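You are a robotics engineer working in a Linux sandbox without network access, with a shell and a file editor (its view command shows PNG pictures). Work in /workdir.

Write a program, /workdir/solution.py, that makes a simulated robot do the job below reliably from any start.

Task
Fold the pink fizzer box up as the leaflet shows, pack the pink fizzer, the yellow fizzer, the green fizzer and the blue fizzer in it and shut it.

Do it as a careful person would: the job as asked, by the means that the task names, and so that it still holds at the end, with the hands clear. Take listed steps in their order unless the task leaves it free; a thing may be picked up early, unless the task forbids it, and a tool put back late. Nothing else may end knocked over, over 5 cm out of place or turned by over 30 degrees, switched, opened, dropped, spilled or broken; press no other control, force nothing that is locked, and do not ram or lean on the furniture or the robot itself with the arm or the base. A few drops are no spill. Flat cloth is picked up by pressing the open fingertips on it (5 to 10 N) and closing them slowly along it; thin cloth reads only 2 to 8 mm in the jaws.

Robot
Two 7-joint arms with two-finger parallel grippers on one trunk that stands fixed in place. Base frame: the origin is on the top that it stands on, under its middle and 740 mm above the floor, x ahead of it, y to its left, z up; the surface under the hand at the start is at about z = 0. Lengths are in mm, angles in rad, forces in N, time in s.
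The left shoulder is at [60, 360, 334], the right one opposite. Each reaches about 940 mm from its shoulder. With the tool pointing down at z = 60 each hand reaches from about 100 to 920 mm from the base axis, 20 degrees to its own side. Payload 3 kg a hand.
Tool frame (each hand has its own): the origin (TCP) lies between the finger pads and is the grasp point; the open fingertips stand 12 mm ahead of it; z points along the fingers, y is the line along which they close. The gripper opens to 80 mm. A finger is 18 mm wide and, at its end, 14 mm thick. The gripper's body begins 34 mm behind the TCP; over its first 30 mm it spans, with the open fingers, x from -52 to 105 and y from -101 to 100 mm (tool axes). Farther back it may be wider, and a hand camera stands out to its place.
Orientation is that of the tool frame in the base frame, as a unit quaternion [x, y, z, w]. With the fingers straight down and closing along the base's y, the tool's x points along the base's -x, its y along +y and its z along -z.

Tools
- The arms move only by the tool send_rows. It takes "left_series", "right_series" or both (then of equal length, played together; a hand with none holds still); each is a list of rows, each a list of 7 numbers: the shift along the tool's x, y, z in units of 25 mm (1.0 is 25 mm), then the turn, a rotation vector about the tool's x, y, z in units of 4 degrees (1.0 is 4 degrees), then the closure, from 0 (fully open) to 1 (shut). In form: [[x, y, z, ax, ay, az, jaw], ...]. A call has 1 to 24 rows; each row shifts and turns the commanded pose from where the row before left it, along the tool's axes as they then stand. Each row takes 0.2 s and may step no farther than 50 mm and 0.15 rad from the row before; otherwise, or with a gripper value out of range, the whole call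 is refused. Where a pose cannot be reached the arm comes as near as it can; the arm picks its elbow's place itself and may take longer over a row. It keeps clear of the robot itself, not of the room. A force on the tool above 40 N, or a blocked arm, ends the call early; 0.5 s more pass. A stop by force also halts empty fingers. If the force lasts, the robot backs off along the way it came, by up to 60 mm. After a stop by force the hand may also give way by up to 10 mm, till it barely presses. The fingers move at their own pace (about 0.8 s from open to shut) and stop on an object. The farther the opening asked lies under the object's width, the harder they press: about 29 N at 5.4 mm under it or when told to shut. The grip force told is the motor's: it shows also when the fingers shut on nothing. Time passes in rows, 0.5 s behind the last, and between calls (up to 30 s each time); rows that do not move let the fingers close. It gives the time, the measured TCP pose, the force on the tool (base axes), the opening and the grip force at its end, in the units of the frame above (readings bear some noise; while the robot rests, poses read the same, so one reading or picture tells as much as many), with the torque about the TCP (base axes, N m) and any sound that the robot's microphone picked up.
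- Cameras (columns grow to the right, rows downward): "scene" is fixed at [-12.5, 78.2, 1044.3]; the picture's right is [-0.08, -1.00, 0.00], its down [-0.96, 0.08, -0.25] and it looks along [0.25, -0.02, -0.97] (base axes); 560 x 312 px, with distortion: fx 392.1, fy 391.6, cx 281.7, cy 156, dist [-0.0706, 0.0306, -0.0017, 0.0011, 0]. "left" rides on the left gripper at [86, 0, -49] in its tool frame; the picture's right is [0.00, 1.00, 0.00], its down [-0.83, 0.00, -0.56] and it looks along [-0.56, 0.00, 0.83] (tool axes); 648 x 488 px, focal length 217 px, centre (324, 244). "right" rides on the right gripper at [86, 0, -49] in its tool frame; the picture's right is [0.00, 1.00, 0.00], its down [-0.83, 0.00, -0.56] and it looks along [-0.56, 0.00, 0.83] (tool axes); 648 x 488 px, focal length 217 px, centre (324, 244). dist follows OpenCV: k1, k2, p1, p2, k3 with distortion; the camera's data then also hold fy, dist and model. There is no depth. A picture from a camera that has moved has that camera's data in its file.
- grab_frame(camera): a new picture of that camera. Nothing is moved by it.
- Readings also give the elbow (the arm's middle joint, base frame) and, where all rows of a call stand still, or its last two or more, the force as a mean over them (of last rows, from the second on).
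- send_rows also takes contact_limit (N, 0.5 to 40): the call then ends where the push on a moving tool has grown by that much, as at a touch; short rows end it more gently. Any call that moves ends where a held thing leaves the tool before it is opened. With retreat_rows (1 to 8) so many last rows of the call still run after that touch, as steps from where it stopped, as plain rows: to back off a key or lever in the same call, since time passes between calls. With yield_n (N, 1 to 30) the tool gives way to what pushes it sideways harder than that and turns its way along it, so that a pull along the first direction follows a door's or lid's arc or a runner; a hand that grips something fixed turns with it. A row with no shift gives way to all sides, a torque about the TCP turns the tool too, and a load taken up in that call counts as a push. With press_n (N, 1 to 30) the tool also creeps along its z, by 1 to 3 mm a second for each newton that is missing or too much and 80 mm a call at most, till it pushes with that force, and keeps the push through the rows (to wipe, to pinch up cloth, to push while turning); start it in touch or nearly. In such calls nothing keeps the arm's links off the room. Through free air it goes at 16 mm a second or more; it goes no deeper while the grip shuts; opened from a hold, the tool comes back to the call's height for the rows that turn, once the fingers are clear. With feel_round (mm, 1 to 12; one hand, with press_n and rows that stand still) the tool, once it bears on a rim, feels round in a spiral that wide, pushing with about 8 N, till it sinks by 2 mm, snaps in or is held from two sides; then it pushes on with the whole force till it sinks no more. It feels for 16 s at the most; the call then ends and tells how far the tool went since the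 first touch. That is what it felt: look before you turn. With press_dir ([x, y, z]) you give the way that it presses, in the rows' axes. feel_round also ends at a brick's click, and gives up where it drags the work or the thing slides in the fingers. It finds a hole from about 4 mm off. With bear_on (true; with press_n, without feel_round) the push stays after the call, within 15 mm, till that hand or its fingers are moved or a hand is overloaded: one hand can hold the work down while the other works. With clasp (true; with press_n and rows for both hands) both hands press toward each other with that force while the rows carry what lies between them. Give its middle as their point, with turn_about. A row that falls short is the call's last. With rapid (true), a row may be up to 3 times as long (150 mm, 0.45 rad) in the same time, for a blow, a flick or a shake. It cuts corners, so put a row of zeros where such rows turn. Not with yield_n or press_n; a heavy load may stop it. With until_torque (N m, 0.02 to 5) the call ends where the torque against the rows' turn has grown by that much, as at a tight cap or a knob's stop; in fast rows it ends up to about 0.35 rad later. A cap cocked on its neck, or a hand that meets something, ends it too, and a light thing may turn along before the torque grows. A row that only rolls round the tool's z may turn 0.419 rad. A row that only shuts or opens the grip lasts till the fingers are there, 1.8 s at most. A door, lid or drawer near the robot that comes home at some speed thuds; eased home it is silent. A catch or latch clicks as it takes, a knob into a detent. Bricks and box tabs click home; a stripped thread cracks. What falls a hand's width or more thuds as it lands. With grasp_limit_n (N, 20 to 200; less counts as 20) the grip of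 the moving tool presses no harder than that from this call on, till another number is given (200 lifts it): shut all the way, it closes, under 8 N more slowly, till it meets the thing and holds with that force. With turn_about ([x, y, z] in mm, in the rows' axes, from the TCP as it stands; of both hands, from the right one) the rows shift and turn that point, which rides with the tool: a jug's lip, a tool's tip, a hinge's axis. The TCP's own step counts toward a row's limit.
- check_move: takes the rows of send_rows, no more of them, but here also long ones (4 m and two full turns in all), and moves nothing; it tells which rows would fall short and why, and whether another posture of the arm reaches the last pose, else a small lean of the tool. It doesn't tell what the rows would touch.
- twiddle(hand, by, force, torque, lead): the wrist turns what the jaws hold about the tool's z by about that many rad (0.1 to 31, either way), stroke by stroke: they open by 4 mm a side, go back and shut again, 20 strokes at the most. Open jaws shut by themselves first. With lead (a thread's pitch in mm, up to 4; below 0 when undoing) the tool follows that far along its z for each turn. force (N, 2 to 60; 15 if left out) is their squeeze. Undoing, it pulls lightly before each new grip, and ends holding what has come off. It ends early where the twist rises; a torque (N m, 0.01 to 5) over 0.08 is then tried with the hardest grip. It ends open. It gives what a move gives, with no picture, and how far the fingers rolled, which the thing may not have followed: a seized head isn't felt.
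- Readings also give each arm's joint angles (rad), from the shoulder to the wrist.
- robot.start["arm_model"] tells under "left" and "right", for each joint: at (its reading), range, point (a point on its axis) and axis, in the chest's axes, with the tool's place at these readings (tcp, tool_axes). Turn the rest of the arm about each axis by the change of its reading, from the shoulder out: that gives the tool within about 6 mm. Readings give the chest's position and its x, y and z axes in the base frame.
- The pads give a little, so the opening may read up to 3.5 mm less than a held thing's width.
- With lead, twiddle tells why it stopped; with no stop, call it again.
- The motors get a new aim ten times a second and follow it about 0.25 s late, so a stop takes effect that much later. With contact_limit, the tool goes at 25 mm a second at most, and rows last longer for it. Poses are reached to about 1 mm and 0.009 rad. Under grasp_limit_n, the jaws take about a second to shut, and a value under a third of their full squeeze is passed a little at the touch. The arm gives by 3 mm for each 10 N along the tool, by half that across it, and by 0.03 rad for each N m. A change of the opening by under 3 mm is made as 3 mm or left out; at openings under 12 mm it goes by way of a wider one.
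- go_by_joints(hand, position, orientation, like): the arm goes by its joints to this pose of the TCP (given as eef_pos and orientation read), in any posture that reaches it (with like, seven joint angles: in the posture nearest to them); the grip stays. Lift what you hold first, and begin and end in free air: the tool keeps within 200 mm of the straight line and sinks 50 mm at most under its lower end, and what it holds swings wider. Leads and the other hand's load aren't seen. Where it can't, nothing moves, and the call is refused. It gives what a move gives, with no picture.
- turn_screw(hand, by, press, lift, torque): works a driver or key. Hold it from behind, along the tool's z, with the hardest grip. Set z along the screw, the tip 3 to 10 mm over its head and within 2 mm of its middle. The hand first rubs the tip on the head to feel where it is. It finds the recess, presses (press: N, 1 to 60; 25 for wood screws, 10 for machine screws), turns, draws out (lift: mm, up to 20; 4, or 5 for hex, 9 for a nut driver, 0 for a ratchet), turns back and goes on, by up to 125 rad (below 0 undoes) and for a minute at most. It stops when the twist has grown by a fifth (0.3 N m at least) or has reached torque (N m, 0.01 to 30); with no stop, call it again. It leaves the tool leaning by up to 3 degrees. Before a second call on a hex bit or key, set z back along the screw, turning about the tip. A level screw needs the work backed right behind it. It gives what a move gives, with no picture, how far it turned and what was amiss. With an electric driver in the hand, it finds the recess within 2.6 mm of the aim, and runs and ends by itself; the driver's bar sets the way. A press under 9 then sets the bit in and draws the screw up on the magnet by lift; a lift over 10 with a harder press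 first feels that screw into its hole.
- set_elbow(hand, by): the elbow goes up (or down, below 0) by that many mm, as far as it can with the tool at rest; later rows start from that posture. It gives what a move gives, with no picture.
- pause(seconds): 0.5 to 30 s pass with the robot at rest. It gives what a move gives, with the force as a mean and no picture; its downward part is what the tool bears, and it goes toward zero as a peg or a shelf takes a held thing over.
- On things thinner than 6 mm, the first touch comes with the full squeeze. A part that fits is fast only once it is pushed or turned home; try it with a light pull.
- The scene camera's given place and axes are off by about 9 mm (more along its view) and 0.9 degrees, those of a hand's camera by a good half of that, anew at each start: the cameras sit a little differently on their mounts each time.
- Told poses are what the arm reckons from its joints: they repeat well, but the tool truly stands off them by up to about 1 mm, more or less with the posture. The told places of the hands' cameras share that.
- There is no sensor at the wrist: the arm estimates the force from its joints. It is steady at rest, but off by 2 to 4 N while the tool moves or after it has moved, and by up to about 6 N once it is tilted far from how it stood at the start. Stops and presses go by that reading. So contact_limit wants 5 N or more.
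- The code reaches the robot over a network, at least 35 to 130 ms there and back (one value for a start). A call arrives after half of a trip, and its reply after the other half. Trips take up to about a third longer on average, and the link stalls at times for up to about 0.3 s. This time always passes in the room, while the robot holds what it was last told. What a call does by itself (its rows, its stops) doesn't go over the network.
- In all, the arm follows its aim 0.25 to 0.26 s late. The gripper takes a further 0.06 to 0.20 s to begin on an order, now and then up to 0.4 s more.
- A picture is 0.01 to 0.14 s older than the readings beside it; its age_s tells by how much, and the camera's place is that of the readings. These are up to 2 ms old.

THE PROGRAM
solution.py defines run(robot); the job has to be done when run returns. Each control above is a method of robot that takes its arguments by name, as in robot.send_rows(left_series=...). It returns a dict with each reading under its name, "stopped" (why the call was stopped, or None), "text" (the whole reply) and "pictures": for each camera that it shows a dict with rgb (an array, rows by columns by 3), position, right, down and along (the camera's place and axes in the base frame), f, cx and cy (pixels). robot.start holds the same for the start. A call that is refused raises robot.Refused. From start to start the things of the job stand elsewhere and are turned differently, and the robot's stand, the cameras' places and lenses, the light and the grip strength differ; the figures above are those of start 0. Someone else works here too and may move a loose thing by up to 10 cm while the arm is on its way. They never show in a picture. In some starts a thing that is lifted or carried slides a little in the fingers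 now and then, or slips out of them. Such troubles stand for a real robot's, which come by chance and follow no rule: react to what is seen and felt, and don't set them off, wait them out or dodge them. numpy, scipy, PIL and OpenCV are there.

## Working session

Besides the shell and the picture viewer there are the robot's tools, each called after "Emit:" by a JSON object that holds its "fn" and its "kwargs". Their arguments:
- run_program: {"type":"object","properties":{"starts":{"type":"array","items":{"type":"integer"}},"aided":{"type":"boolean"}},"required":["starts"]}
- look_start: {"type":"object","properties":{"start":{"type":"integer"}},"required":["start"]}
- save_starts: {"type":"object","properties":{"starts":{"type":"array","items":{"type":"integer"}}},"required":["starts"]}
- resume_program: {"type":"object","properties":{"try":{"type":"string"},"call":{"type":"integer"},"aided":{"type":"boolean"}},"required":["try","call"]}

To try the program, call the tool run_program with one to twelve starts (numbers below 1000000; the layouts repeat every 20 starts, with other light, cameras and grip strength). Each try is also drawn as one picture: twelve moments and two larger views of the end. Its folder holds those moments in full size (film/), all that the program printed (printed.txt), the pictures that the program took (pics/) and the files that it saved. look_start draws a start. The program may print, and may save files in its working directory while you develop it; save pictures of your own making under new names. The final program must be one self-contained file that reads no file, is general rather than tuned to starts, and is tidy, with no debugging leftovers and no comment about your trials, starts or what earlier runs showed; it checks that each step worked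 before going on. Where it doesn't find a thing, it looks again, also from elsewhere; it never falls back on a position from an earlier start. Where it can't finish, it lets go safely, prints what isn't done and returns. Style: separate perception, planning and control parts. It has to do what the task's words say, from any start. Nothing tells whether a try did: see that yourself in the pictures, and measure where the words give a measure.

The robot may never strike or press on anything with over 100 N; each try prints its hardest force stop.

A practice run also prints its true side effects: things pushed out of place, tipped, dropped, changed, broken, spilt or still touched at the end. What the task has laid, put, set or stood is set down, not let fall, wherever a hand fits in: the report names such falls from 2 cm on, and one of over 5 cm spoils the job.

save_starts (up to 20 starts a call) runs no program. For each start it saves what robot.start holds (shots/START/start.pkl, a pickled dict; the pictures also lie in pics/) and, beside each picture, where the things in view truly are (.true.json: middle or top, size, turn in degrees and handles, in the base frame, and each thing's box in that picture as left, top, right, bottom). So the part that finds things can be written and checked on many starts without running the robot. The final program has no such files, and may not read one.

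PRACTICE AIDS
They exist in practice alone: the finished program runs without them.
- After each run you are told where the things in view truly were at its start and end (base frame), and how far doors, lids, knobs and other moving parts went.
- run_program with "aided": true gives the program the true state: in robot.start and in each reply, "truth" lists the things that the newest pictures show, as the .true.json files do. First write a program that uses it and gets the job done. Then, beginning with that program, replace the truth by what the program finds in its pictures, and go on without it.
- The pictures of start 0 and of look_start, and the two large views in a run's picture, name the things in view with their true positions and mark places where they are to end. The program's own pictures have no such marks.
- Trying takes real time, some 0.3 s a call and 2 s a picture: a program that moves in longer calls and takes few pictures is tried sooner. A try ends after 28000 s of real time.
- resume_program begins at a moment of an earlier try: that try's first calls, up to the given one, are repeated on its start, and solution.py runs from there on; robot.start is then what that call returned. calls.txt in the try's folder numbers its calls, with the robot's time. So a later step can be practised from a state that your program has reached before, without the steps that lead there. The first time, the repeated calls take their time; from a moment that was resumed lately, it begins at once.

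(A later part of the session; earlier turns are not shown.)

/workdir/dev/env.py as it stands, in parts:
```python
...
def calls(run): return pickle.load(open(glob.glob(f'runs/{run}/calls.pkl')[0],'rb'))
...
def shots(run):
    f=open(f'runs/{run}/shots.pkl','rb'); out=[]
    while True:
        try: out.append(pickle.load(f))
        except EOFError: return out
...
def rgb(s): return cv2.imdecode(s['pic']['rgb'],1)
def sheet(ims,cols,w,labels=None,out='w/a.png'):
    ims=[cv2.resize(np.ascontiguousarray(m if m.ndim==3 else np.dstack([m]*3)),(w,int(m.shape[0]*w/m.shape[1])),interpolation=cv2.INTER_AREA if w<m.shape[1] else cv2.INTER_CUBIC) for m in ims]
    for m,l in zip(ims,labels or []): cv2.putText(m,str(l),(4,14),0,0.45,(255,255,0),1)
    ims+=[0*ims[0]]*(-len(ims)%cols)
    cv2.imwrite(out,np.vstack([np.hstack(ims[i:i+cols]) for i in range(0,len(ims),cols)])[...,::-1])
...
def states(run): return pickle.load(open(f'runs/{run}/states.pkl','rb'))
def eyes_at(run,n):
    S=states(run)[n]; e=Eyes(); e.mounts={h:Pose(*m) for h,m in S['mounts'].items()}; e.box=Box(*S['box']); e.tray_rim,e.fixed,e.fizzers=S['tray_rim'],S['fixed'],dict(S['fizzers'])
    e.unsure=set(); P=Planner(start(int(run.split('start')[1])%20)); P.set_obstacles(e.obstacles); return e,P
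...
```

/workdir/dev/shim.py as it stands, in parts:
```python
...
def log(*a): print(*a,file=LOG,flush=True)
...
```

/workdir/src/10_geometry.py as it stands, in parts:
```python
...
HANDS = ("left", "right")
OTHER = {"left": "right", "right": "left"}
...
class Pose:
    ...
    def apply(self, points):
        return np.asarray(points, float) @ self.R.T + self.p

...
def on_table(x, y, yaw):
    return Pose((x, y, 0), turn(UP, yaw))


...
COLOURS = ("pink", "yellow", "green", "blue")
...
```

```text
truly, at the end (base frame, mm): pink fizzer box inside top [305.0, -87.0, 3.0], turned -162.0 degrees; pink fizzer box back wall middle [328.0, -156.0, 23.0], turned to 89.7 degrees (shut 90.0, open 0.0); pink fizzer box wall top middle [283.0, -18.0, 45.0], turned to 86.1 degrees (shut 90.0, open 0.0); pink fizzer box lid middle [306.0, -91.0, 41.0], turned to 92.9 degrees (shut 90.0, open 0.0); pink fizzer box left lid wing middle [378.0, -65.0, 25.0], turned to 93.7 degrees (shut 90.0, open 0.0); pink fizzer box front wall middle [282.0, -15.0, 23.0], turned to 89.3 degrees (shut 90.0, open 0.0); pink fizzer box left side middle [382.0, -60.0, 23.0], turned to 89.6 degrees (shut 90.0, open 0.0); pink fizzer box inner wall middle [284.0, -22.0, 24.0], turned to 92.9 degrees (shut 90.0, open 0.0); fizzer box leaflet middle [534.0, 269.0, 133.0], turned -84.0 degrees; pink fizzer box right side middle [227.0, -111.0, 23.0], turned to 89.4 degrees (shut 90.0, open 0.0); fizzer tray middle [302.0, 321.0, 6.0], turned -2.0 degrees; purple t-shirt middle [624.0, -369.0, 29.0], its own corners (two of the hem, then the upper outer ends) [[594.0, -383.0, 7.0], [620.0, -390.0, 1.0], [684.0, -458.0, 1.0], [599.0, -272.0, 2.0]], the middle of its top edge [670.0, -355.0, 2.0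], 22% lying open
truly, parts that move: pink fizzer box left front ear turns from 90 (shut) to 0 (open) degrees: -0 at the start, -9.7 to 145.5 on the way, 89.5 at the end; pink fizzer box inner wall turns from 90 (shut) to 0 (open) degrees: 0 at the start, 0 to 109.4 on the way, 92.9 at the end; pink fizzer box wall top turns from 90 (shut) to 0 (open) degrees: -0 at the start, -0 to 97.9 on the way, 86.1 at the end; pink fizzer box front wall turns from 90 (shut) to 0 (open) degrees: -0 at the start, -0.1 to 91.3 on the way, 89.3 at the end; pink fizzer box left side turns from 90 (shut) to 0 (open) degrees: 0 at the start, 0 to 140.8 on the way, 89.6 at the end; pink fizzer box right front ear turns from 90 (shut) to 0 (open) degrees: -0 at the start, -0.4 to 143.4 on the way, 89.6 at the end; pink fizzer box left back ear turns from 90 (shut) to 0 (open) degrees: 0 at the start, -10 to 143.5 on the way, 89.5 at the end; pink fizzer box left lid wing turns from 90 (shut) to 0 (open) degrees: 0 at the start, 0 to 157.5 on the way, 93.7 at the end
While shoving the blank to where the arms have room: left hand out of reach, approached as far as the arm can: row 2 (row 2: the arm would meet the robot's body; short by 14.0 mm and 0.0 rad)
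While packing the yellow fizzer: the yellow fizzer is no longer where it was
The box is folded, packed and shut.

start 91: the program ran to its end; ended at 1122 s after 547 calls; force stops 0; side effects: none; picture: runs/109_start91/film.png
truly, at the start (base frame, mm): pink fizzer box middle [262.0, 1.0, 2.0], turned -154.0 degrees; pink fizzer middle [386.0, 295.0, 13.0], turned 49.0 degrees; pink fizzer box inside top [262.0, 0.0, 3.0], turned -154.0 degrees; yellow fizzer middle [437.0, 352.0, 13.0], turned 49.0 degrees; green fizzer middle [329.0, 345.0, 13.0], turned 49.0 degrees; blue fizzer middle [380.0, 402.0, 13.0], turned 49.0 degrees; fizzer box leaflet middle [623.0, 221.0, 133.0], turned -90.0 degrees; fizzer tray middle [383.0, 348.0, 6.0], turned 49.0 degrees; pink fizzer box left back ear middle [395.0, -40.0, 2.0], turned to 0.0 degrees (shut 90.0, open 0.0); pink fizzer box left lid wing middle [427.0, -129.0, 2.0], turned to 0.0 degrees (shut 90.0, open 0.0); pink fizzer box left side middle [355.0, 46.0, 2.0], turned to 0.0 degrees (shut 90.0, open 0.0); pink fizzer box left front ear middle [312.0, 134.0, 2.0], turned to -0.0 degrees (shut 90.0, open 0.0); pink fizzer box back wall middle [303.0, -85.0, 2.0], turned to -0.0 degrees (shut 90.0, open 0.0); pink fizzer box lid middle [342.0, -167.0, 2.0], turned to 0.0 degrees (shut 90.0, open 0.0)
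truly, at the end (base frame, mm): pink fizzer box middle [358.0, -64.0, 2.0], turned -169.0 degrees; pink fizzer middle [332.0, -98.0, 12.0], turned 117.0 degrees; pink fizzer box inside top [358.0, -66.0, 3.0], turned -169.0 degrees; yellow fizzer middle [391.0, -87.0, 12.0], turned 8.0 degrees; green fizzer middle [326.0, -52.0, 12.0], turned 8.0 degrees; blue fizzer middle [380.0, 417.0, 13.0], turned 48.0 degrees; pink fizzer box lid flap middle [395.0, -252.0, 149.0], turned to 62.8 degrees (shut 90.0, open 0.0); pink fizzer box left lid wing middle [460.0, -189.0, 95.0], turned to 94.7 degrees (shut 90.0, open 0.0); pink fizzer box lid middle [388.0, -214.0, 82.0], turned to 7.3 degrees (shut 90.0, open 0.0); pink fizzer box right lid wing middle [312.0, -218.0, 95.0], turned to 95.3 degrees (shut 90.0, open 0.0); pink fizzer box wall top middle [344.0, 5.0, 45.0], turned to 87.3 degrees (shut 90.0, open 0.0); pink fizzer box back wall middle [375.0, -153.0, 16.0], turned to 41.3 degrees (shut 90.0, open 0.0); pink fizzer box left back ear middle [428.0, -123.0, 23.0], turned to 89.8 degrees (shut 90.0, open 0.0); pink fizzer box right back ear middle [315.0, -146.0, 23.0], turned to 88.8 degrees (shut 90.0, open 0.0); pink fizzer box front wall middle [343.0, 8.0, 23.0], turned to 89.3 degrees (shut 90.0, open 0.0); pink fizzer box inner wall middle [345.0, 1.0, 24.0], turned to 91.7 degrees (shut 90.0, open 0.0)
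truly, parts that move: pink fizzer box left back ear turns from 90 (shut) to 0 (open) degrees: 0 at the start, -9.9 to 152.1 on the way, 89.8 at the end; pink fizzer box left lid wing turns from 90 (shut) to 0 (open) degrees: 0 at the start, 0 to 159.1 on the way, 94.7 at the end; pink fizzer box left side turns from 90 (shut) to 0 (open) degrees: 0 at the start, 0 to 140.8 on the way, 89.5 at the end; pink fizzer box left front ear turns from 90 (shut) to 0 (open) degrees: -0 at the start, -9.6 to 143.4 on the way, 89.5 at the end; pink fizzer box back wall turns from 90 (shut) to 0 (open) degrees: -0 at the start, -0.7 to 83.8 on the way, 41.3 at the end; pink fizzer box lid turns from 90 (shut) to 0 (open) degrees: 0 at the start, -0.1 to 19.7 on the way, 7.3 at the end; pink fizzer box lid flap turns from 90 (shut) to 0 (open) degrees: 0 at the start, 0 to 107.5 on the way, 62.8 at the end; pink fizzer box right lid wing turns from 90 (shut) to 0 (open) degrees: 0 at the start, 0 to 160 on the way, 95.3 at the end
While folding the right lid wing up: left hand out of reach, approached as far as the arm can: row 1 (row 1: the arm would meet the other arm; short by 9.0 mm and 0.052 rad)
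While folding the right lid wing up: left hand out of reach, approached as far as the arm can: row 1 (row 1: the arm would meet the other arm; short by 10.0 mm and 0.052 rad)
While packing the blue fizzer: the blue fizzer is no longer where it was
Stopped, because no hand gets at the blue fizzer. Not done: the fizzers are not all packed; the lid is not shut.

start 93: the program ran to its end; ended at 1492 s after 763 calls; force stops 2, the hardest at 46 N; side effects: none; picture: runs/109_start93/film.png
truly, at the start (base frame, mm): pink fizzer box middle [327.0, -59.0, 2.0], turned 171.0 degrees; pink fizzer middle [332.0, 333.0, 13.0], turned 94.0 degrees; pink fizzer box inside top [327.0, -61.0, 3.0], turned 171.0 degrees; yellow fizzer middle [327.0, 409.0, 13.0], turned 94.0 degrees; green fizzer middle [256.0, 328.0, 13.0], turned 94.0 degrees; blue fizzer middle [251.0, 404.0, 13.0], turned 94.0 degrees; fizzer box leaflet middle [599.0, 249.0, 133.0], turned -88.0 degrees; pink fizzer box left front ear middle [443.0, 22.0, 2.0], turned to -0.0 degrees (shut 90.0, open 0.0); pink fizzer box inner wall middle [349.0, 84.0, 2.0], turned to 0.0 degrees (shut 90.0, open 0.0); pink fizzer box wall top middle [345.0, 60.0, 2.0], turned to -0.0 degrees (shut 90.0, open 0.0); pink fizzer box front wall middle [341.0, 35.0, 2.0], turned to -0.0 degrees (shut 90.0, open 0.0); pink fizzer box left side middle [429.0, -75.0, 2.0], turned to 0.0 degrees (shut 90.0, open 0.0); fizzer tray middle [292.0, 368.0, 6.0], turned 94.0 degrees; pink fizzer box left back ear middle [414.0, -169.0, 2.0], turned to 0.0 degrees (shut 90.0, open 0.0); pink fizzer box right front ear middle [240.0, 53.0, 2.0], turned to -0.0 degrees (shut 90.0, open 0.0)
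truly, at the end (base frame, mm): pink fizzer box wall top middle [290.0, 7.0, 45.0], turned to 87.8 degrees (shut 90.0, open 0.0); pink fizzer box back wall middle [328.0, -134.0, 23.0], turned to 87.1 degrees (shut 90.0, open 0.0); pink fizzer box front wall middle [289.0, 10.0, 23.0], turned to 89.3 degrees (shut 90.0, open 0.0); pink fizzer box lid flap middle [292.0, -1.0, 27.0], turned to 86.5 degrees (shut 90.0, open 0.0); pink fizzer box inner wall middle [291.0, 3.0, 24.0], turned to 91.2 degrees (shut 90.0, open 0.0); pink fizzer box lid middle [310.0, -69.0, 44.0], turned to 92.9 degrees (shut 90.0, open 0.0); pink fizzer box left lid wing middle [384.0, -46.0, 28.0], turned to 89.8 degrees (shut 90.0, open 0.0); pink fizzer box left side middle [387.0, -41.0, 23.0], turned to 90.5 degrees (shut 90.0, open 0.0); pink fizzer box right side middle [229.0, -83.0, 23.0], turned to 90.0 degrees (shut 90.0, open 0.0); fizzer box leaflet middle [599.0, 249.0, 133.0], turned -88.0 degrees; purple t-shirt middle [626.0, -372.0, 31.0], its own corners (two of the hem, then the upper outer ends) [[594.0, -383.0, 9.0], [620.0, -390.0, 1.0], [684.0, -458.0, 1.0], [599.0, -272.0, 2.0]], the middle of its top edge [670.0, -355.0, 2.0], 21% lying open; fizzer tray middle [287.0, 373.0, 6.0], turned 94.0 degrees
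truly, parts that move: pink fizzer box left front ear turns from 90 (shut) to 0 (open) degrees: -0 at the start, -9.5 to 144.1 on the way, 89.6 at the end; pink fizzer box inner wall turns from 90 (shut) to 0 (open) degrees: 0 at the start, 0 to 110.9 on the way, 91.2 at the end; pink fizzer box wall top turns from 90 (shut) to 0 (open) degrees: -0 at the start, -0.1 to 98.3 on the way, 87.8 at the end; pink fizzer box front wall turns from 90 (shut) to 0 (open) degrees: -0 at the start, -0 to 90.9 on the way, 89.3 at the end; pink fizzer box left side turns from 90 (shut) to 0 (open) degrees: 0 at the start, 0 to 140.8 on the way, 90.5 at the end; pink fizzer box left back ear turns from 90 (shut) to 0 (open) degrees: 0 at the start, -9.8 to 155.9 on the way, 89.6 at the end; pink fizzer box right front ear turns from 90 (shut) to 0 (open) degrees: -0 at the start, -0.2 to 144.4 on the way, 90 at the end; pink fizzer box left lid wing turns from 90 (shut) to 0 (open) degrees: 0 at the start, 0 to 158.7 on the way, 89.8 at the end
While folding the right side up: left hand out of reach, approached as far as the arm can: row 1 (row 1: the arm would meet the other arm; short by 9.0 mm and 0.052 rad)
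While folding the right lid wing up: left hand out of reach, approached as far as the arm can: row 1 (row 1: the arm would meet the other arm; short by 9.0 mm and 0.035 rad)
While folding the right lid wing up: left hand out of reach, approached as far as the arm can: row 1 (row 1: the arm would meet the other arm; short by 9.0 mm and 0.052 rad)
While shutting the lid: stopped in row 2 (left hand): the arm was blocked (hand on something outside); the commanded pose is now the measured one
While shutting the lid: stopped in row 3 (right hand): the force on the tool passed its limit at 41 N (the readings are from after the stop); the commanded pose is now the measured one
While shutting the lid: stopped in row 3 (right hand): the force on the tool passed its limit at 46 N (the readings are from after the stop); the commanded pose is now the measured one
The box is folded, packed and shut.

start 94: the program ran to its end; ended at 1306 s after 683 calls; force stops 0; side effects: none; picture: runs/109_start94/film.png
truly, at the start (base frame, mm): pink fizzer box middle [400.0, -108.0, 2.0], turned 119.0 degrees; pink fizzer middle [334.0, 297.0, 13.0], turned 165.0 degrees; pink fizzer box inside top [398.0, -108.0, 3.0], turned 119.0 degrees; yellow fizzer middle [261.0, 316.0, 13.0], turned 165.0 degrees; green fizzer middle [315.0, 224.0, 13.0], turned 165.0 degrees; blue fizzer middle [242.0, 243.0, 13.0], turned 165.0 degrees; fizzer box leaflet middle [573.0, 259.0, 133.0], turned -95.0 degrees; pink fizzer box inner wall middle [527.0, -37.0, 2.0], turned to 0.0 degrees (shut 90.0, open 0.0); pink fizzer box wall top middle [505.0, -49.0, 2.0], turned to -0.0 degrees (shut 90.0, open 0.0); pink fizzer box front wall middle [484.0, -61.0, 2.0], turned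 to -0.0 degrees (shut 90.0, open 0.0); pink fizzer box left front ear middle [535.0, -150.0, 2.0], turned to -0.0 degrees (shut 90.0, open 0.0); pink fizzer box right front ear middle [436.0, 30.0, 2.0], turned to -0.0 degrees (shut 90.0, open 0.0); fizzer tray middle [288.0, 270.0, 6.0], turned 165.0 degrees; pink fizzer box left side middle [450.0, -198.0, 2.0], turned to 0.0 degrees (shut 90.0, open 0.0); pink fizzer box right side middle [350.0, -17.0, 2.0], turned to 0.0 degrees (shut 90.0, open 0.0); purple t-shirt middle [626.0, -372.0, 31.0], its own corners (two of the hem, then the upper outer ends) [[594.0, -383.0, 9.0], [620.0, -390.0, 1.0], [684.0, -458.0, 1.0], [599.0, -272.0, 2.0]], the middle of its top edge [670.0, -355.0, 2.0], 21% lying open
truly, at the end (base frame, mm): pink fizzer box inside top [302.0, -93.0, 3.0], turned -164.0 degrees; pink fizzer box back wall middle [321.0, -164.0, 23.0], turned to 87.1 degrees (shut 90.0, open 0.0); pink fizzer box lid middle [303.0, -98.0, 45.0], turned to 92.9 degrees (shut 90.0, open 0.0); pink fizzer box wall top middle [282.0, -23.0, 45.0], turned to 87.5 degrees (shut 90.0, open 0.0); pink fizzer box left lid wing middle [376.0, -75.0, 28.0], turned to 91.7 degrees (shut 90.0, open 0.0); pink fizzer box left side middle [380.0, -69.0, 23.0], turned to 89.6 degrees (shut 90.0, open 0.0); pink fizzer box front wall middle [281.0, -20.0, 23.0], turned to 89.3 degrees (shut 90.0, open 0.0); pink fizzer box lid flap middle [284.0, -31.0, 27.0], turned to 86.5 degrees (shut 90.0, open 0.0); pink fizzer box inner wall middle [283.0, -26.0, 24.0], turned to 91.6 degrees (shut 90.0, open 0.0); fizzer tray middle [285.0, 276.0, 6.0], turned 165.0 degrees; fizzer box leaflet middle [575.0, 260.0, 133.0], turned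 -95.0 degrees; pink fizzer box right side middle [223.0, -113.0, 23.0], turned to 89.4 degrees (shut 90.0, open 0.0); purple t-shirt middle [624.0, -367.0, 29.0], its own corners (two of the hem, then the upper outer ends) [[594.0, -382.0, 7.0], [620.0, -389.0, 1.0], [684.0, -458.0, 1.0], [599.0, -272.0, 2.0]], the middle of its top edge [670.0, -355.0, 2.0], 22% lying open
truly, parts that move: pink fizzer box inner wall turns from 90 (shut) to 0 (open) degrees: 0 at the start, 0 to 108.7 on the way, 91.6 at the end; pink fizzer box wall top turns from 90 (shut) to 0 (open) degrees: -0 at the start, -0 to 98.4 on the way, 87.5 at the end; pink fizzer box front wall turns from 90 (shut) to 0 (open) degrees: -0 at the start, -0 to 91 on the way, 89.3 at the end; pink fizzer box left front ear turns from 90 (shut) to 0 (open) degrees: -0 at the start, -7.1 to 145.8 on the way, 89.5 at the end; pink fizzer box right front ear turns from 90 (shut) to 0 (open) degrees: -0 at the start, -0.1 to 142.6 on the way, 89.7 at the end; pink fizzer box left side turns from 90 (shut) to 0 (open) degrees: 0 at the start, -0.1 to 139.6 on the way, 89.6 at the end; pink fizzer box right side turns from 90 (shut) to 0 (open) degrees: 0 at the start, 0 to 134.3 on the way, 89.4 at the end; pink fizzer box left back ear turns from 90 (shut) to 0 (open) degrees: 0 at the start, -7.4 to 154.3 on the way, 89.3 at the end
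The box is folded, packed and shut.

start 95: the program ran to its end; ended at 1533 s after 750 calls; force stops 0; side effects: none; picture: runs/109_start95/film.png
truly, at the start (base frame, mm): pink fizzer box middle [282.0, 145.0, 2.0], turned -114.0 degrees; pink fizzer middle [206.0, 662.0, 13.0], turned -125.0 degrees; pink fizzer box inside top [284.0, 144.0, 3.0], turned -114.0 degrees; yellow fizzer middle [162.0, 600.0, 13.0], turned -125.0 degrees; green fizzer middle [268.0, 618.0, 13.0], turned -125.0 degrees; blue fizzer middle [224.0, 556.0, 13.0], turned -125.0 degrees; pink fizzer box lid middle [452.0, 69.0, 2.0], turned to 0.3 degrees (shut 90.0, open 0.0); pink fizzer box left lid wing middle [493.0, 153.0, 2.0], turned to -0.0 degrees (shut 90.0, open 0.0); pink fizzer box lid flap middle [531.0, 34.0, 3.0], turned to 0.0 degrees (shut 90.0, open 0.0); pink fizzer box back wall middle [370.0, 106.0, 2.0], turned to 0.2 degrees (shut 90.0, open 0.0); pink fizzer box right lid wing middle [417.0, -17.0, 2.0], turned to -0.0 degrees (shut 90.0, open 0.0); pink fizzer box left back ear middle [411.0, 200.0, 2.0], turned to 0.0 degrees (shut 90.0, open 0.0); pink fizzer box right back ear middle [327.0, 12.0, 2.0], turned to 0.0 degrees (shut 90.0, open 0.0); purple t-shirt middle [576.0, -122.0, 31.0], its own corners (two of the hem, then the upper outer ends) [[544.0, -133.0, 9.0], [570.0, -140.0, 1.0], [634.0, -208.0, 1.0], [549.0, -22.0, 1.0]], the middle of its top edge [620.0, -105.0, 2.0], 21% lying open; pink fizzer box left side middle [325.0, 239.0, 2.0], turned to 0.0 degrees (shut 90.0, open 0.0); fizzer tray middle [215.0, 609.0, 6.0], turned -125.0 degrees
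truly, at the end (base frame, mm): pink fizzer box inside top [323.0, -74.0, 3.0], turned -164.0 degrees; pink fizzer box back wall middle [342.0, -144.0, 23.0], turned to 89.5 degrees (shut 90.0, open 0.0); pink fizzer box wall top middle [303.0, -4.0, 45.0], turned to 87.3 degrees (shut 90.0, open 0.0); pink fizzer box lid middle [324.0, -78.0, 41.0], turned to 93.1 degrees (shut 90.0, open 0.0); pink fizzer box front wall middle [302.0, -1.0, 23.0], turned to 89.3 degrees (shut 90.0, open 0.0); pink fizzer box inner wall middle [304.0, -8.0, 24.0], turned to 91.7 degrees (shut 90.0, open 0.0); pink fizzer box left lid wing middle [397.0, -55.0, 25.0], turned to 91.7 degrees (shut 90.0, open 0.0); pink fizzer box left side middle [401.0, -50.0, 23.0], turned to 89.4 degrees (shut 90.0, open 0.0); pink fizzer box right lid wing middle [248.0, -97.0, 25.0], turned to 87.5 degrees (shut 90.0, open 0.0); purple t-shirt middle [573.0, -114.0, 28.0], its own corners (two of the hem, then the upper outer ends) [[543.0, -132.0, 7.0], [570.0, -139.0, 1.0], [634.0, -208.0, 1.0], [549.0, -22.0, 2.0]], the middle of its top edge [620.0, -105.0, 2.0], 22% lying open; pink fizzer box right side middle [244.0, -95.0, 23.0], turned to 89.6 degrees (shut 90.0, open 0.0); fizzer box leaflet middle [548.0, 463.0, 133.0], turned -85.0 degrees
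truly, parts that move: pink fizzer box lid turns from 90 (shut) to 0 (open) degrees: 0.3 at the start, -0.2 to 93.1 on the way, 93.1 at the end; pink fizzer box left lid wing turns from 90 (shut) to 0 (open) degrees: -0 at the start, -0.1 to 154.3 on the way, 91.7 at the end; pink fizzer box lid flap turns from 90 (shut) to 0 (open) degrees: 0 at the start, -0.1 to 121.3 on the way, 86.9 at the end; pink fizzer box back wall turns from 90 (shut) to 0 (open) degrees: 0.2 at the start, -1.4 to 90.6 on the way, 89.5 at the end; pink fizzer box right lid wing turns from 90 (shut) to 0 (open) degrees: -0 at the start, -0 to 141.7 on the way, 87.5 at the end; pink fizzer box left back ear turns from 90 (shut) to 0 (open) degrees: 0 at the start, -9 to 146 on the way, 89.5 at the end; pink fizzer box right back ear turns from 90 (shut) to 0 (open) degrees: 0 at the start, 0 to 158.4 on the way, 92.2 at the end; pink fizzer box left side turns from 90 (shut) to 0 (open) degrees: 0 at the start, 0 to 140.4 on the way, 89.4 at the end
The box is folded, packed and shut.

start 98: the program ran to its end; ended at 595 s after 295 calls; force stops 2, the hardest at 40 N; side effects: purple tee was pushed out of place; picture: runs/109_start98/film.png
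truly, at the start (base frame, mm): pink fizzer box middle [308.0, -162.0, 2.0], turned -124.0 degrees; pink fizzer middle [233.0, 285.0, 13.0], turned -51.0 degrees; pink fizzer box inside top [310.0, -163.0, 3.0], turned -124.0 degrees; yellow fizzer middle [281.0, 226.0, 13.0], turned -51.0 degrees; green fizzer middle [292.0, 333.0, 13.0], turned -51.0 degrees; blue fizzer middle [340.0, 273.0, 13.0], turned -51.0 degrees; fizzer box leaflet middle [550.0, 192.0, 133.0], turned -83.0 degrees; pink fizzer box left side middle [366.0, -76.0, 2.0], turned to 0.0 degrees (shut 90.0, open 0.0); pink fizzer box left back ear middle [445.0, -130.0, 2.0], turned to 0.0 degrees (shut 90.0, open 0.0); pink fizzer box left front ear middle [285.0, -22.0, 2.0], turned to 0.0 degrees (shut 90.0, open 0.0); pink fizzer box left lid wing middle [517.0, -191.0, 3.0], turned to -0.0 degrees (shut 90.0, open 0.0); fizzer tray middle [286.0, 279.0, 6.0], turned -51.0 degrees; pink fizzer box back wall middle [388.0, -216.0, 2.0], turned to 0.3 degrees (shut 90.0, open 0.0); pink fizzer box front wall middle [229.0, -108.0, 2.0], turned to 0.0 degrees (shut 90.0, open 0.0); pink fizzer box lid middle [462.0, -266.0, 3.0], turned to 0.6 degrees (shut 90.0, open 0.0); pink fizzer box wall top middle [208.0, -94.0, 2.0], turned to -0.0 degrees (shut 90.0, open 0.0)
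truly, at the end (base frame, mm): pink fizzer box middle [384.0, -731.0, 2.0], turned -108.0 degrees; pink fizzer middle [233.0, 285.0, 13.0], turned -51.0 degrees; pink fizzer box inside top [386.0, -732.0, 3.0], turned -108.0 degrees; yellow fizzer middle [281.0, 226.0, 13.0], turned -51.0 degrees; green fizzer middle [292.0, 333.0, 13.0], turned -51.0 degrees; blue fizzer middle [340.0, 273.0, 13.0], turned -51.0 degrees; fizzer box leaflet middle [550.0, 192.0, 133.0], turned -83.0 degrees; fizzer tray middle [286.0, 279.0, 6.0], turned -51.0 degrees
truly, parts that move: pink fizzer box left side turns from 90 (shut) to 0 (open) degrees: 0 at the start, 0 to 142 on the way, 82.2 at the end; pink fizzer box left back ear turns from 90 (shut) to 0 (open) degrees: 0 at the start, -12.4 to 0.1 on the way, -0.9 at the end; pink fizzer box left front ear turns from 90 (shut) to 0 (open) degrees: 0 at the start, -12.1 to 0.2 on the way, -0.8 at the end; pink fizzer box left lid wing turns from 90 (shut) to 0 (open) degrees: -0 at the start, -0 to 2 on the way, 1.3 at the end; pink fizzer box back wall turns from 90 (shut) to 0 (open) degrees: 0.3 at the start, -0 to 0.8 on the way, 0.7 at the end; pink fizzer box front wall turns from 90 (shut) to 0 (open) degrees: 0 at the start, -1.6 to 0.8 on the way, 0.1 at the end; pink fizzer box lid turns from 90 (shut) to 0 (open) degrees: 0.6 at the start, -2.8 to 2.8 on the way, 2.8 at the end; pink fizzer box wall top turns from 90 (shut) to 0 (open) degrees: -0 at the start, -0 to 0.4 on the way, 0.2 at the end
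While folding the right side up: left hand out of reach, approached as far as the arm can: row 1 (row 1: the arm would meet the other arm; short by 9.0 mm and 0.052 rad)
While turning the right front ear in: stopped in row 6 (right hand): the force on the tool passed its limit at 40 N (the readings are from after the stop); the commanded pose is now the measured one
While turning the right front ear in: stopped in row 6 (right hand): the force on the tool passed its limit at 40 N (the readings are from after the stop); the commanded pose is now the measured one
Stopped, because no place was found where the arms have room. Not done: the ears are not turned in; the front wall is not latched; the lid's wings and flap are not folded; the fizzers are not all packed; the lid is not shut.
```

```bash
cd /workdir; rm -rf src_109; cp -r src src_109; for s in 82 83 86 89 91; do echo "--- $s"; grep -E "== packing|TROUBLE the|sight|GIVE|gripped|down|left the tool" runs/109_start$s/log.txt | sed 's/box=.*//' | cut -c1-110 | tail -16; done
```

```text
--- 82
== packing the pink fizzer  ra la
   TROUBLE the fingers did not get down beside the pink fizzer
== packing the pink fizzer  ra la
  down r[290.4 336.4   8. ] w58 F[ 0  2 -1] 
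  gripped r[290.3 336.4   8. ] w43 F[ 0  2 -1]
== packing the yellow fizzer  ra la
  down r[342.5 360.6  11.2] w58 F[1 1 4] 
  gripped r[342.5 361.3  11.6] w43 F[1 0 4]
== packing the green fizzer  ra la
  down r[227.3 353.7  12.1] w58 F[ 2  3 -1] 
  gripped r[227.3 353.7  12.1] w43 F[ 2  3 -1]
== packing the blue fizzer  ra la
  down r[285.7 411.    9.2] w58 F[0 2 3] 
  gripped r[286.  410.2   8.8] w44 F[1 2 1]
--- 83
== packing the pink fizzer  ra la
  down r[314.5 190.1  10.8] w58 F[ 1 -2  8]
  gripped r[314.7 190.3  10.8] w43 F[ 2 -2  7]
== packing the yellow fizzer  ra la
  down r[350.2 265.4  10.3] w58 F[ 1 -1  2] 
  gripped r[350.1 265.4  10.3] w0 F[ 1 -1  2]
   TROUBLE the yellow fizzer is not in the fingers
== packing the yellow fizzer  ra la
  down r[302.4 233.7   7.9] w58 F[ 0 -1  3]
  gripped r[302.3 233.7   8. ] w43 F[ 0 -1  3]
== packing the green fizzer  ra la
  down r[243.5 231.9  10.5] w58 F[ 0 -3  7] 
  gripped r[244.  232.7  10.7] w43 F[ 1 -2  8]
== packing the blue fizzer  ra la
  down r[278.2 308.1   7.8] w58 F[-1 -1  2] 
  gripped r[278.  308.    7.5] w43 F[-1 -1  2]
--- 86
== packing the pink fizzer  ra la
  down r[322.1 291.8  11. ] w58 F[2 1 2]
  gripped r[321.9 291.7  11. ] w43 F[3 2 2]
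   HALT n=578 stopped in row 5 (right hand): the held thing left the tool; the commanded pose is now the measu
   TROUBLE stopped in row 5 (right hand): the held thing left the tool;
GIVE UP no hand gets at the pink fizzer
--- 89
== packing the pink fizzer  ra la
  down r[255.7 282.5  11. ] w58 F[0 0 4] 
  gripped r[255.7 282.1  11. ] w43 F[0 0 4]
== packing the yellow fizzer  ra la
   TROUBLE the yellow fizzer is no longer where it was
== packing the yellow fizzer  ra la
  down r[274.1 309.9   8. ] w58 F[ 0 -1  0] 
  gripped r[274.1 309.8   7.9] w43 F[ 0 -1  0]
== packing the green fizzer  ra la
  down r[264.2 362.3  11.7] w58 F[1 0 1] 
  gripped r[264.1 362.3  11.6] w43 F[1 0 1]
== packing the blue fizzer  ra la
  down r[342.1 358.    9.5] w58 F[-1  1  1] 
  gripped r[342.2 358.1  10.7] w43 F[-1  0  3]
--- 91
   HALT n=257 stopped in row 2 (left hand): the held thing left the tool; the commanded pose is now the measur
== packing the pink fizzer  ra la
  down r[385.7 294.1  11.2] w58 F[ 0 -1  3] bw=41 lid=7
  gripped r[386.1 294.1  11.3] w43 F[ 1 -1  4]
== packing the yellow fizzer  ra la
  down r[436.9 358.4   8.8] w58 F[ 0 -2  1] 
  gripped r[436.9 358.4   8.9] w43 F[ 0 -2  1]
== packing the green fizzer  ra la
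  down r[326.6 352.2  10.9] w58 F[ 0 -2  7] 
  gripped r[326.5 352.5  11. ] w43 F[-1 -2  7]
== packing the blue fizzer  ra la
   TROUBLE the blue fizzer is no longer where it was
GIVE UP no hand gets at the blue fizzer
```

```bash
cd /workdir; grep -E "^==|^seen|TROUB|GIVE|slide" runs/109_start98/log.txt | cut -c1-130 | sed 's/ to where the arms have room//'; echo; grep -E "^==|^seen|TROUB|GIVE|lifted|raised" runs/109_start85/log.txt | tail -42 | cut -c1-150| sed 's/ to where the arms have room//' | head -24
```

```text
seen n=17 1.00 (308,-161,235) | err [ 0.6  0.2 -0.5]
== shoving the blank [-25.8 -53.6  -4.2] rc la
seen n=31 0.99 (282,-110,231) | err [ 1.   0.3 -0.6]
   slide 21 10 to [ 297.  -204.4  183.5] in 2 tested 3 2 level 0.8 22
== shoving the blank [ 31.7  -7.3 -25.8] ra la
seen n=45 0.98 (231,-167,216) | err [-0.1 -0.4  0. ]
   slide 20 3 to [ 319.  -156.7  175.8] in 2 tested 1 1 level 0.8 22
== shoving the blank [18.8 -1.5 -9.4] ra la
seen n=59 0.99 (202,-198,213) | err [-0.3  0.4 -0.4]
   slide 5 14 to [ 319.  -165.6  178.1] in 1 tested 1 1 level 0.8 22
== shoving the blank [-115.2   36.9  -35.6] lc ra
seen n=74 0.99 (335,-142,187) | err [-0.2 -0.4 -0.3]
   slide 25 4 to [ 347.7 -182.8  176.7] in 1 tested 1 1 level 0.8 22
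== shoving the blank [ -6.4  41.7 -11. ] ra la
seen n=88 0.99 (358,-192,182) | err [ 0.2 -0.5  0.1]
   slide 18 4 to [ 306.3 -192.1  176.9] in 1 tested 1 1 level 0.8 22
== shoving the blank [51.8 -2.4 -5.3] ra la
seen n=102 0.99 (283,-195,195) | err [ 0.2 -0.  -0.1]
   slide 20 3 to [ 322.2 -196.8  177.3] in 2 tested 8 4 level 0.8 22
== shoving the blank [18.8 -1.5 -9.4] rc la
seen n=116 0.99 (246,-212,192) | err [-0.6  0.2 -0. ]
   slide 5 6 to [ 303.4 -208.1  176.4] in 1 tested 1 2 level 0.8 22
== shoving the blank [-56.6   8.2 -16.6] la ra
seen n=131 0.99 (313,-204,181) | err [ 0.1  0.2 -0.4]
== folding the left side up  rc lc
seen n=157 0.99 (307,-209,181) Ls=21 | err [-0.  -0.4  0.1]
== folding the right side up  la rc
   TROUBLE left hand out of reach, approached as far as the arm can: ro
seen n=179 0.99 (305,-212,184) Rs=9 Ls=18 | err [-0.  -0.  -0.3]
== folding the right side up  la+ rc
seen n=197 0.99 (313,-213,183) Rs=81 | err [-0.3 -0.3 -0.4]
== folding the left side up  rc la
seen n=215 0.99 (314,-211,182) Ls=85 | err [-0.1 -0.2 -0.1]
== turning the right front ear in  la ra+
seen n=232 0.98 (336,-235,179) RFe=39 | err [-0.3 -0.9 -0.3]
== turning the right front ear in  lc ra+
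   TROUBLE stopped in row 6 (right hand): the force on the tool passed 
seen n=246 0.98 (308,-248,186) bw=4 Rs=77 | err [-0.  -1.3  0.1]
== turning the right front ear in  lc ra+
   TROUBLE stopped in row 6 (right hand): the force on the tool passed 
seen n=260 0.97 (278,-426,213) Ls=82 | err [-1.9  0.3 -0.1]
   slide 196 15 to [ 330.6 -160.3  181.9] in 1 tested 1 3 level 0.8 22
== dragging the box [-192. -192.  -32.] la ra
seen n=269 0.60 (285,-461,213) fw=35 wt=3 iw=6 RFe=35 Ls=70 | err [-2.8  5.5 -6.3] fw+34 iw+5 Ls-12
seen n=273 0.91 (286,-469,219) fw=0 iw=-4 bw=0 Rs=81 RBe=3 Ls=82 | err [-1.5 -2.1 -0.7]
== turning the left front ear in  la ra+
seen n=290 0.69 (542,264,192) iw=-1 Rs=78 Rw=16 Ls=18 | err [ 168.4 -152.9  -47.8] Rw+16 Ls-63
seen n=294 0.95 (375,-700,245) Rs=81 RBe=0 Rw=0 Ls=82 | err [-2.1 -1.3 -0.1]
GIVE UP no place was found where the arms have room

seen n=495 0.96 (333,1,176) Rw=95 | err [-0.7 -0.8 -0.6]
== dragging the box [-24.  48.  16.] lc ra
seen n=512 0.99 (354,-47,192) Lw=95 | err [ 0.3 -0.6  0.2]
== folding the lid flap up  ra la
seen n=538 0.99 (355,-47,192) fl=62 | err [ 0.  -1.3  0.2]
== dragging the box [ 60.  60. -10.] lc ra
seen n=555 0.98 (308,-118,182) | err [-1.  -0.9  0.1]
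== raising the back wall  ra la
  lifted [305.0, -51.0, 29.0] [326.0, -381.0, 21.0]
  raised r[ -7.9  91.  145.8] w80 F[0 1 5] l[ 2.6  9.1 29. ] w3 F[ 0  7 28] bw=11 lid=96 fl=63 LBe=103 box=310,-112,2/-178/0
seen n=578 0.95 (310,-113,182) bw=25 lid=19 Rw=113 | err [-0.9 -0.6  0.4] bw+25 lid-27 Rw+19
== dragging the box [-24. -48.  16.] lc ra
seen n=595 0.98 (331,-64,198) Rw=106 Lw=99 | err [-0.7 -0.9 -1. ] bw+24 lid-27 Rw+11
== packing the pink fizzer  ra la
seen n=614 0.98 (332,-64,198) Rw=103 Lw=105 | err [ 0.  -0.9 -0.6] bw+22 lid-25 Rw+9 Lw+10
== dragging the box [ 30.  60. -20.] lc ra
seen n=631 0.90 (322,-130,178) bw=15 lid=32 Rw=108 Lw=94 | err [-0.4 -0.5 -0.6] bw+15 lid-14 Rw+14
== raising the back wall  ra la
  lifted [324.0, -62.0, 53.0] [317.0, -337.0, 118.0]
  raised r[ -7.7  91.9 145.4] w80 F[0 1 2] l[-0.2 10.9 16.5] w3 F[ 2  3 -1] bw=9 lid=98 LBe=115 box=322,-129,2/178/0
seen n=654 0.98 (321,-128,177) bw=0 lid=19 Rw=95 | err [-0.2 -1.7 -0. ]
== raising the back wall  ra la
  lifted [324.0, -60.0, 53.0] [314.0, -377.0, 94.0]
  raised r[ -7.7  91.4 146.1] w80 F[0 2 2] l[-0.7 10.7 16. ] w3 F[-1  2  0] bw=13 lid=95 LBe=112 box=321,-127,2/178/0
```

```bash
cd /workdir; cat > dev/t.py <<'E'
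from env import *
S=shots('109_start98'); L=[s for s in S if s['tag']=='look' and s['hand']=='right']; H=[s for s in S if s['tag']=='hover' and s['hand']=='right']
print([s['truth'].get('purple t-shirt',{}).get('centre') for s in L])
sheet([rgb(s) for s in [H[0],L[0],L[1],L[3],L[10],L[12]]],3,440)
E
python3 dev/t.py
```

```text
[[555.0, -409.0, 27.0], [490.0, -437.0, 25.0], [466.0, -454.0, 23.0], [466.0, -454.0, 23.0], [466.0, -454.0, 23.0], [459.0, -476.0, 22.0], [418.0, -490.0, 22.0], [418.0, -490.0, 22.0], [418.0, -490.0, 22.0], [418.0, -490.0, 22.0], [418.0, -490.0, 22.0], [418.0, -490.0, 22.0], [424.0, -507.0, 20.0], [425.0, -508.0, 23.0], [477.0, -576.0, 23.0], [520.0, -612.0, 23.0], [520.0, -612.0, 23.0], [520.0, -612.0, 23.0], [520.0, -612.0, 23.0]]
```

View /workdir/w/a.png

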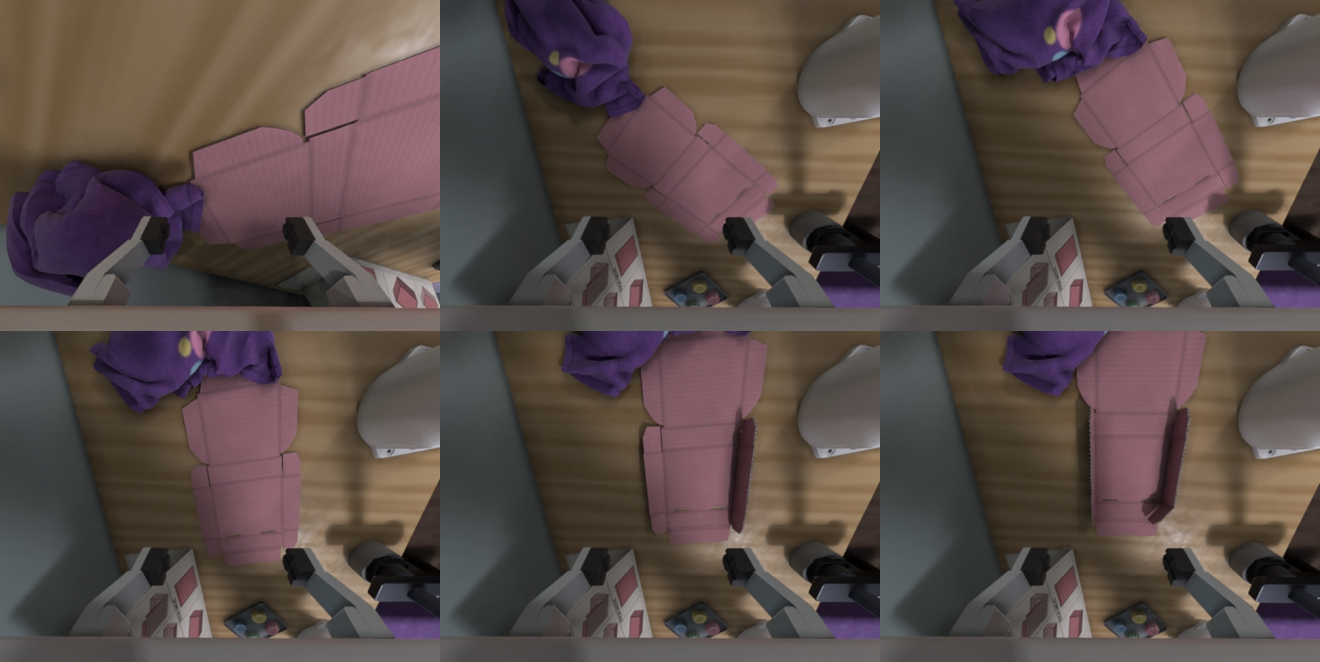

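```bash
cd /workdir; cat > dev/t.py <<'E'
from env import *
ims=[]
for run in ('109_start86','109_start91','109_start82','109_start83'):
    ST=states(run); ns=sorted(ST); n=ns[-1] if run[-2:] in('86','91') else [k for k in ns if ST[k]['box'][3]['back wall']>24][1]
    e,P=eyes_at(run,n); T=ST[n]['truth']; t=T['fizzer tray']; c=np.array(t['centre'])
    im=np.full((400,400,3),255,np.uint8); px=lambda p:(int(200-(p[1]-c[1])*1.6),int(200-(p[0]-c[0])*1.6))
    for p in e.tray_rim: cv2.circle(im,px(p),1,(255,0,0),-1)
    F=on_table(*c[:2],t['yaw']); a=t['size'][0]/2; cv2.polylines(im,[np.int32([px(F.apply((x*a,y*a,0))) for x,y in((1,1),(1,-1),(-1,-1),(-1,1))])],True,(0,0,0))
    for col in COLOURS: cv2.circle(im,px(e.fizzers[col]),35,(255,0,0)); cv2.circle(im,px(T[col+' fizzer']['centre']),35,(0,0,0))
    ims.append(im); print(run,t['size'],t['foot_top_z'],T['pink fizzer']['size'],T['blue fizzer']['foot_top_z'])
sheet(ims,4,330)
# forces as the finger goes under the lifted lid
for d in sorted(glob.glob('runs/10[89]_*')):
    try: C=calls(d[5:])
    except Exception: continue
    L=open(d+'/log.txt').read(); o=[]
    for m in re.finditer(r'seen n=(\d+)[^\n]*\n(?:   [^\n]*\n)*== raising the (\w)',L):
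        n=int(m[1]); cs=[c for c in C if n<c[-1]<n+22]
        for a,b in zip(cs,cs[1:]):
            if len([k for k in a[1] if 'series' in k])==2 and abs(max(a[3][h][0][2] for h in HANDS)-59)<4:
                h=[k for k in b[1] if 'series' in k][0][:-7]; o.append('%s%.0f/%.0f'%(m[2],np.linalg.norm(b[4][h]-a[4][h]),np.linalg.norm(b[4][OTHER[h]]-a[4][OTHER[h]]))); break
    print(d[-2:],*o,end=' | ')
E
python3 dev/t.py; echo; grep -h "lifted" runs/10[89]_*/log.txt | awk '{printf "%d/%d ", $4, $7}'
```

```text
109_start86 [160.0, 160.0, 11.0] [0.0, 11.0] [44.0, 44.0, 17.0] [4.0, 21.0]
109_start91 [160.0, 160.0, 11.0] [0.0, 11.0] [44.0, 44.0, 17.0] [4.0, 21.0]
109_start82 [160.0, 160.0, 11.0] [0.0, 11.0] [44.0, 44.0, 17.0] [4.0, 21.0]
109_start83 [160.0, 160.0, 11.0] [0.0, 11.0] [44.0, 44.0, 17.0] [4.0, 21.0]
60 f7/6 b6/3 | 61 f7/6 b4/4 | 65 | 68 f5/6 b3/4 | 69 f8/5 b3/1 | 70 f8/8 b4/3 | 72 f8/7 b4/3 | 75 f9/10 b2/2 | 76 f6/6 b5/5 | 77 f7/5 b5/5 | 78 | 79 f7/5 b4/5 | 82 f6/8 b5/5 | 83 f12/6 b5/3 | 85 f9/7 b7/8 b2/0 b2/0 b3/0 b4/0 b2/0 b2/0 | 86 f6/6 b5/4 | 87 f13/9 b2/2 | 89 f9/7 b4/4 | 91 f7/6 b5/1 | 93 f7/5 b5/3 | 94 f9/7 b6/3 | 95 f7/7 b3/5 | 98 | 
20/2 54/44 20/2 55/45 20/2 55/47 19/2 55/45 20/2 54/44 19/2 55/46 20/2 55/45 19/2 54/44 19/2 54/44 20/2 54/44 19/2 54/44 19/2 54/44 19/2 29/21 53/118 53/94 54/92 54/93 53/94 54/93 20/2 55/45 19/2 54/45 19/2 54/44 19/2 54/45 19/2 55/45 19/2 54/44 20/2 54/44 
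```

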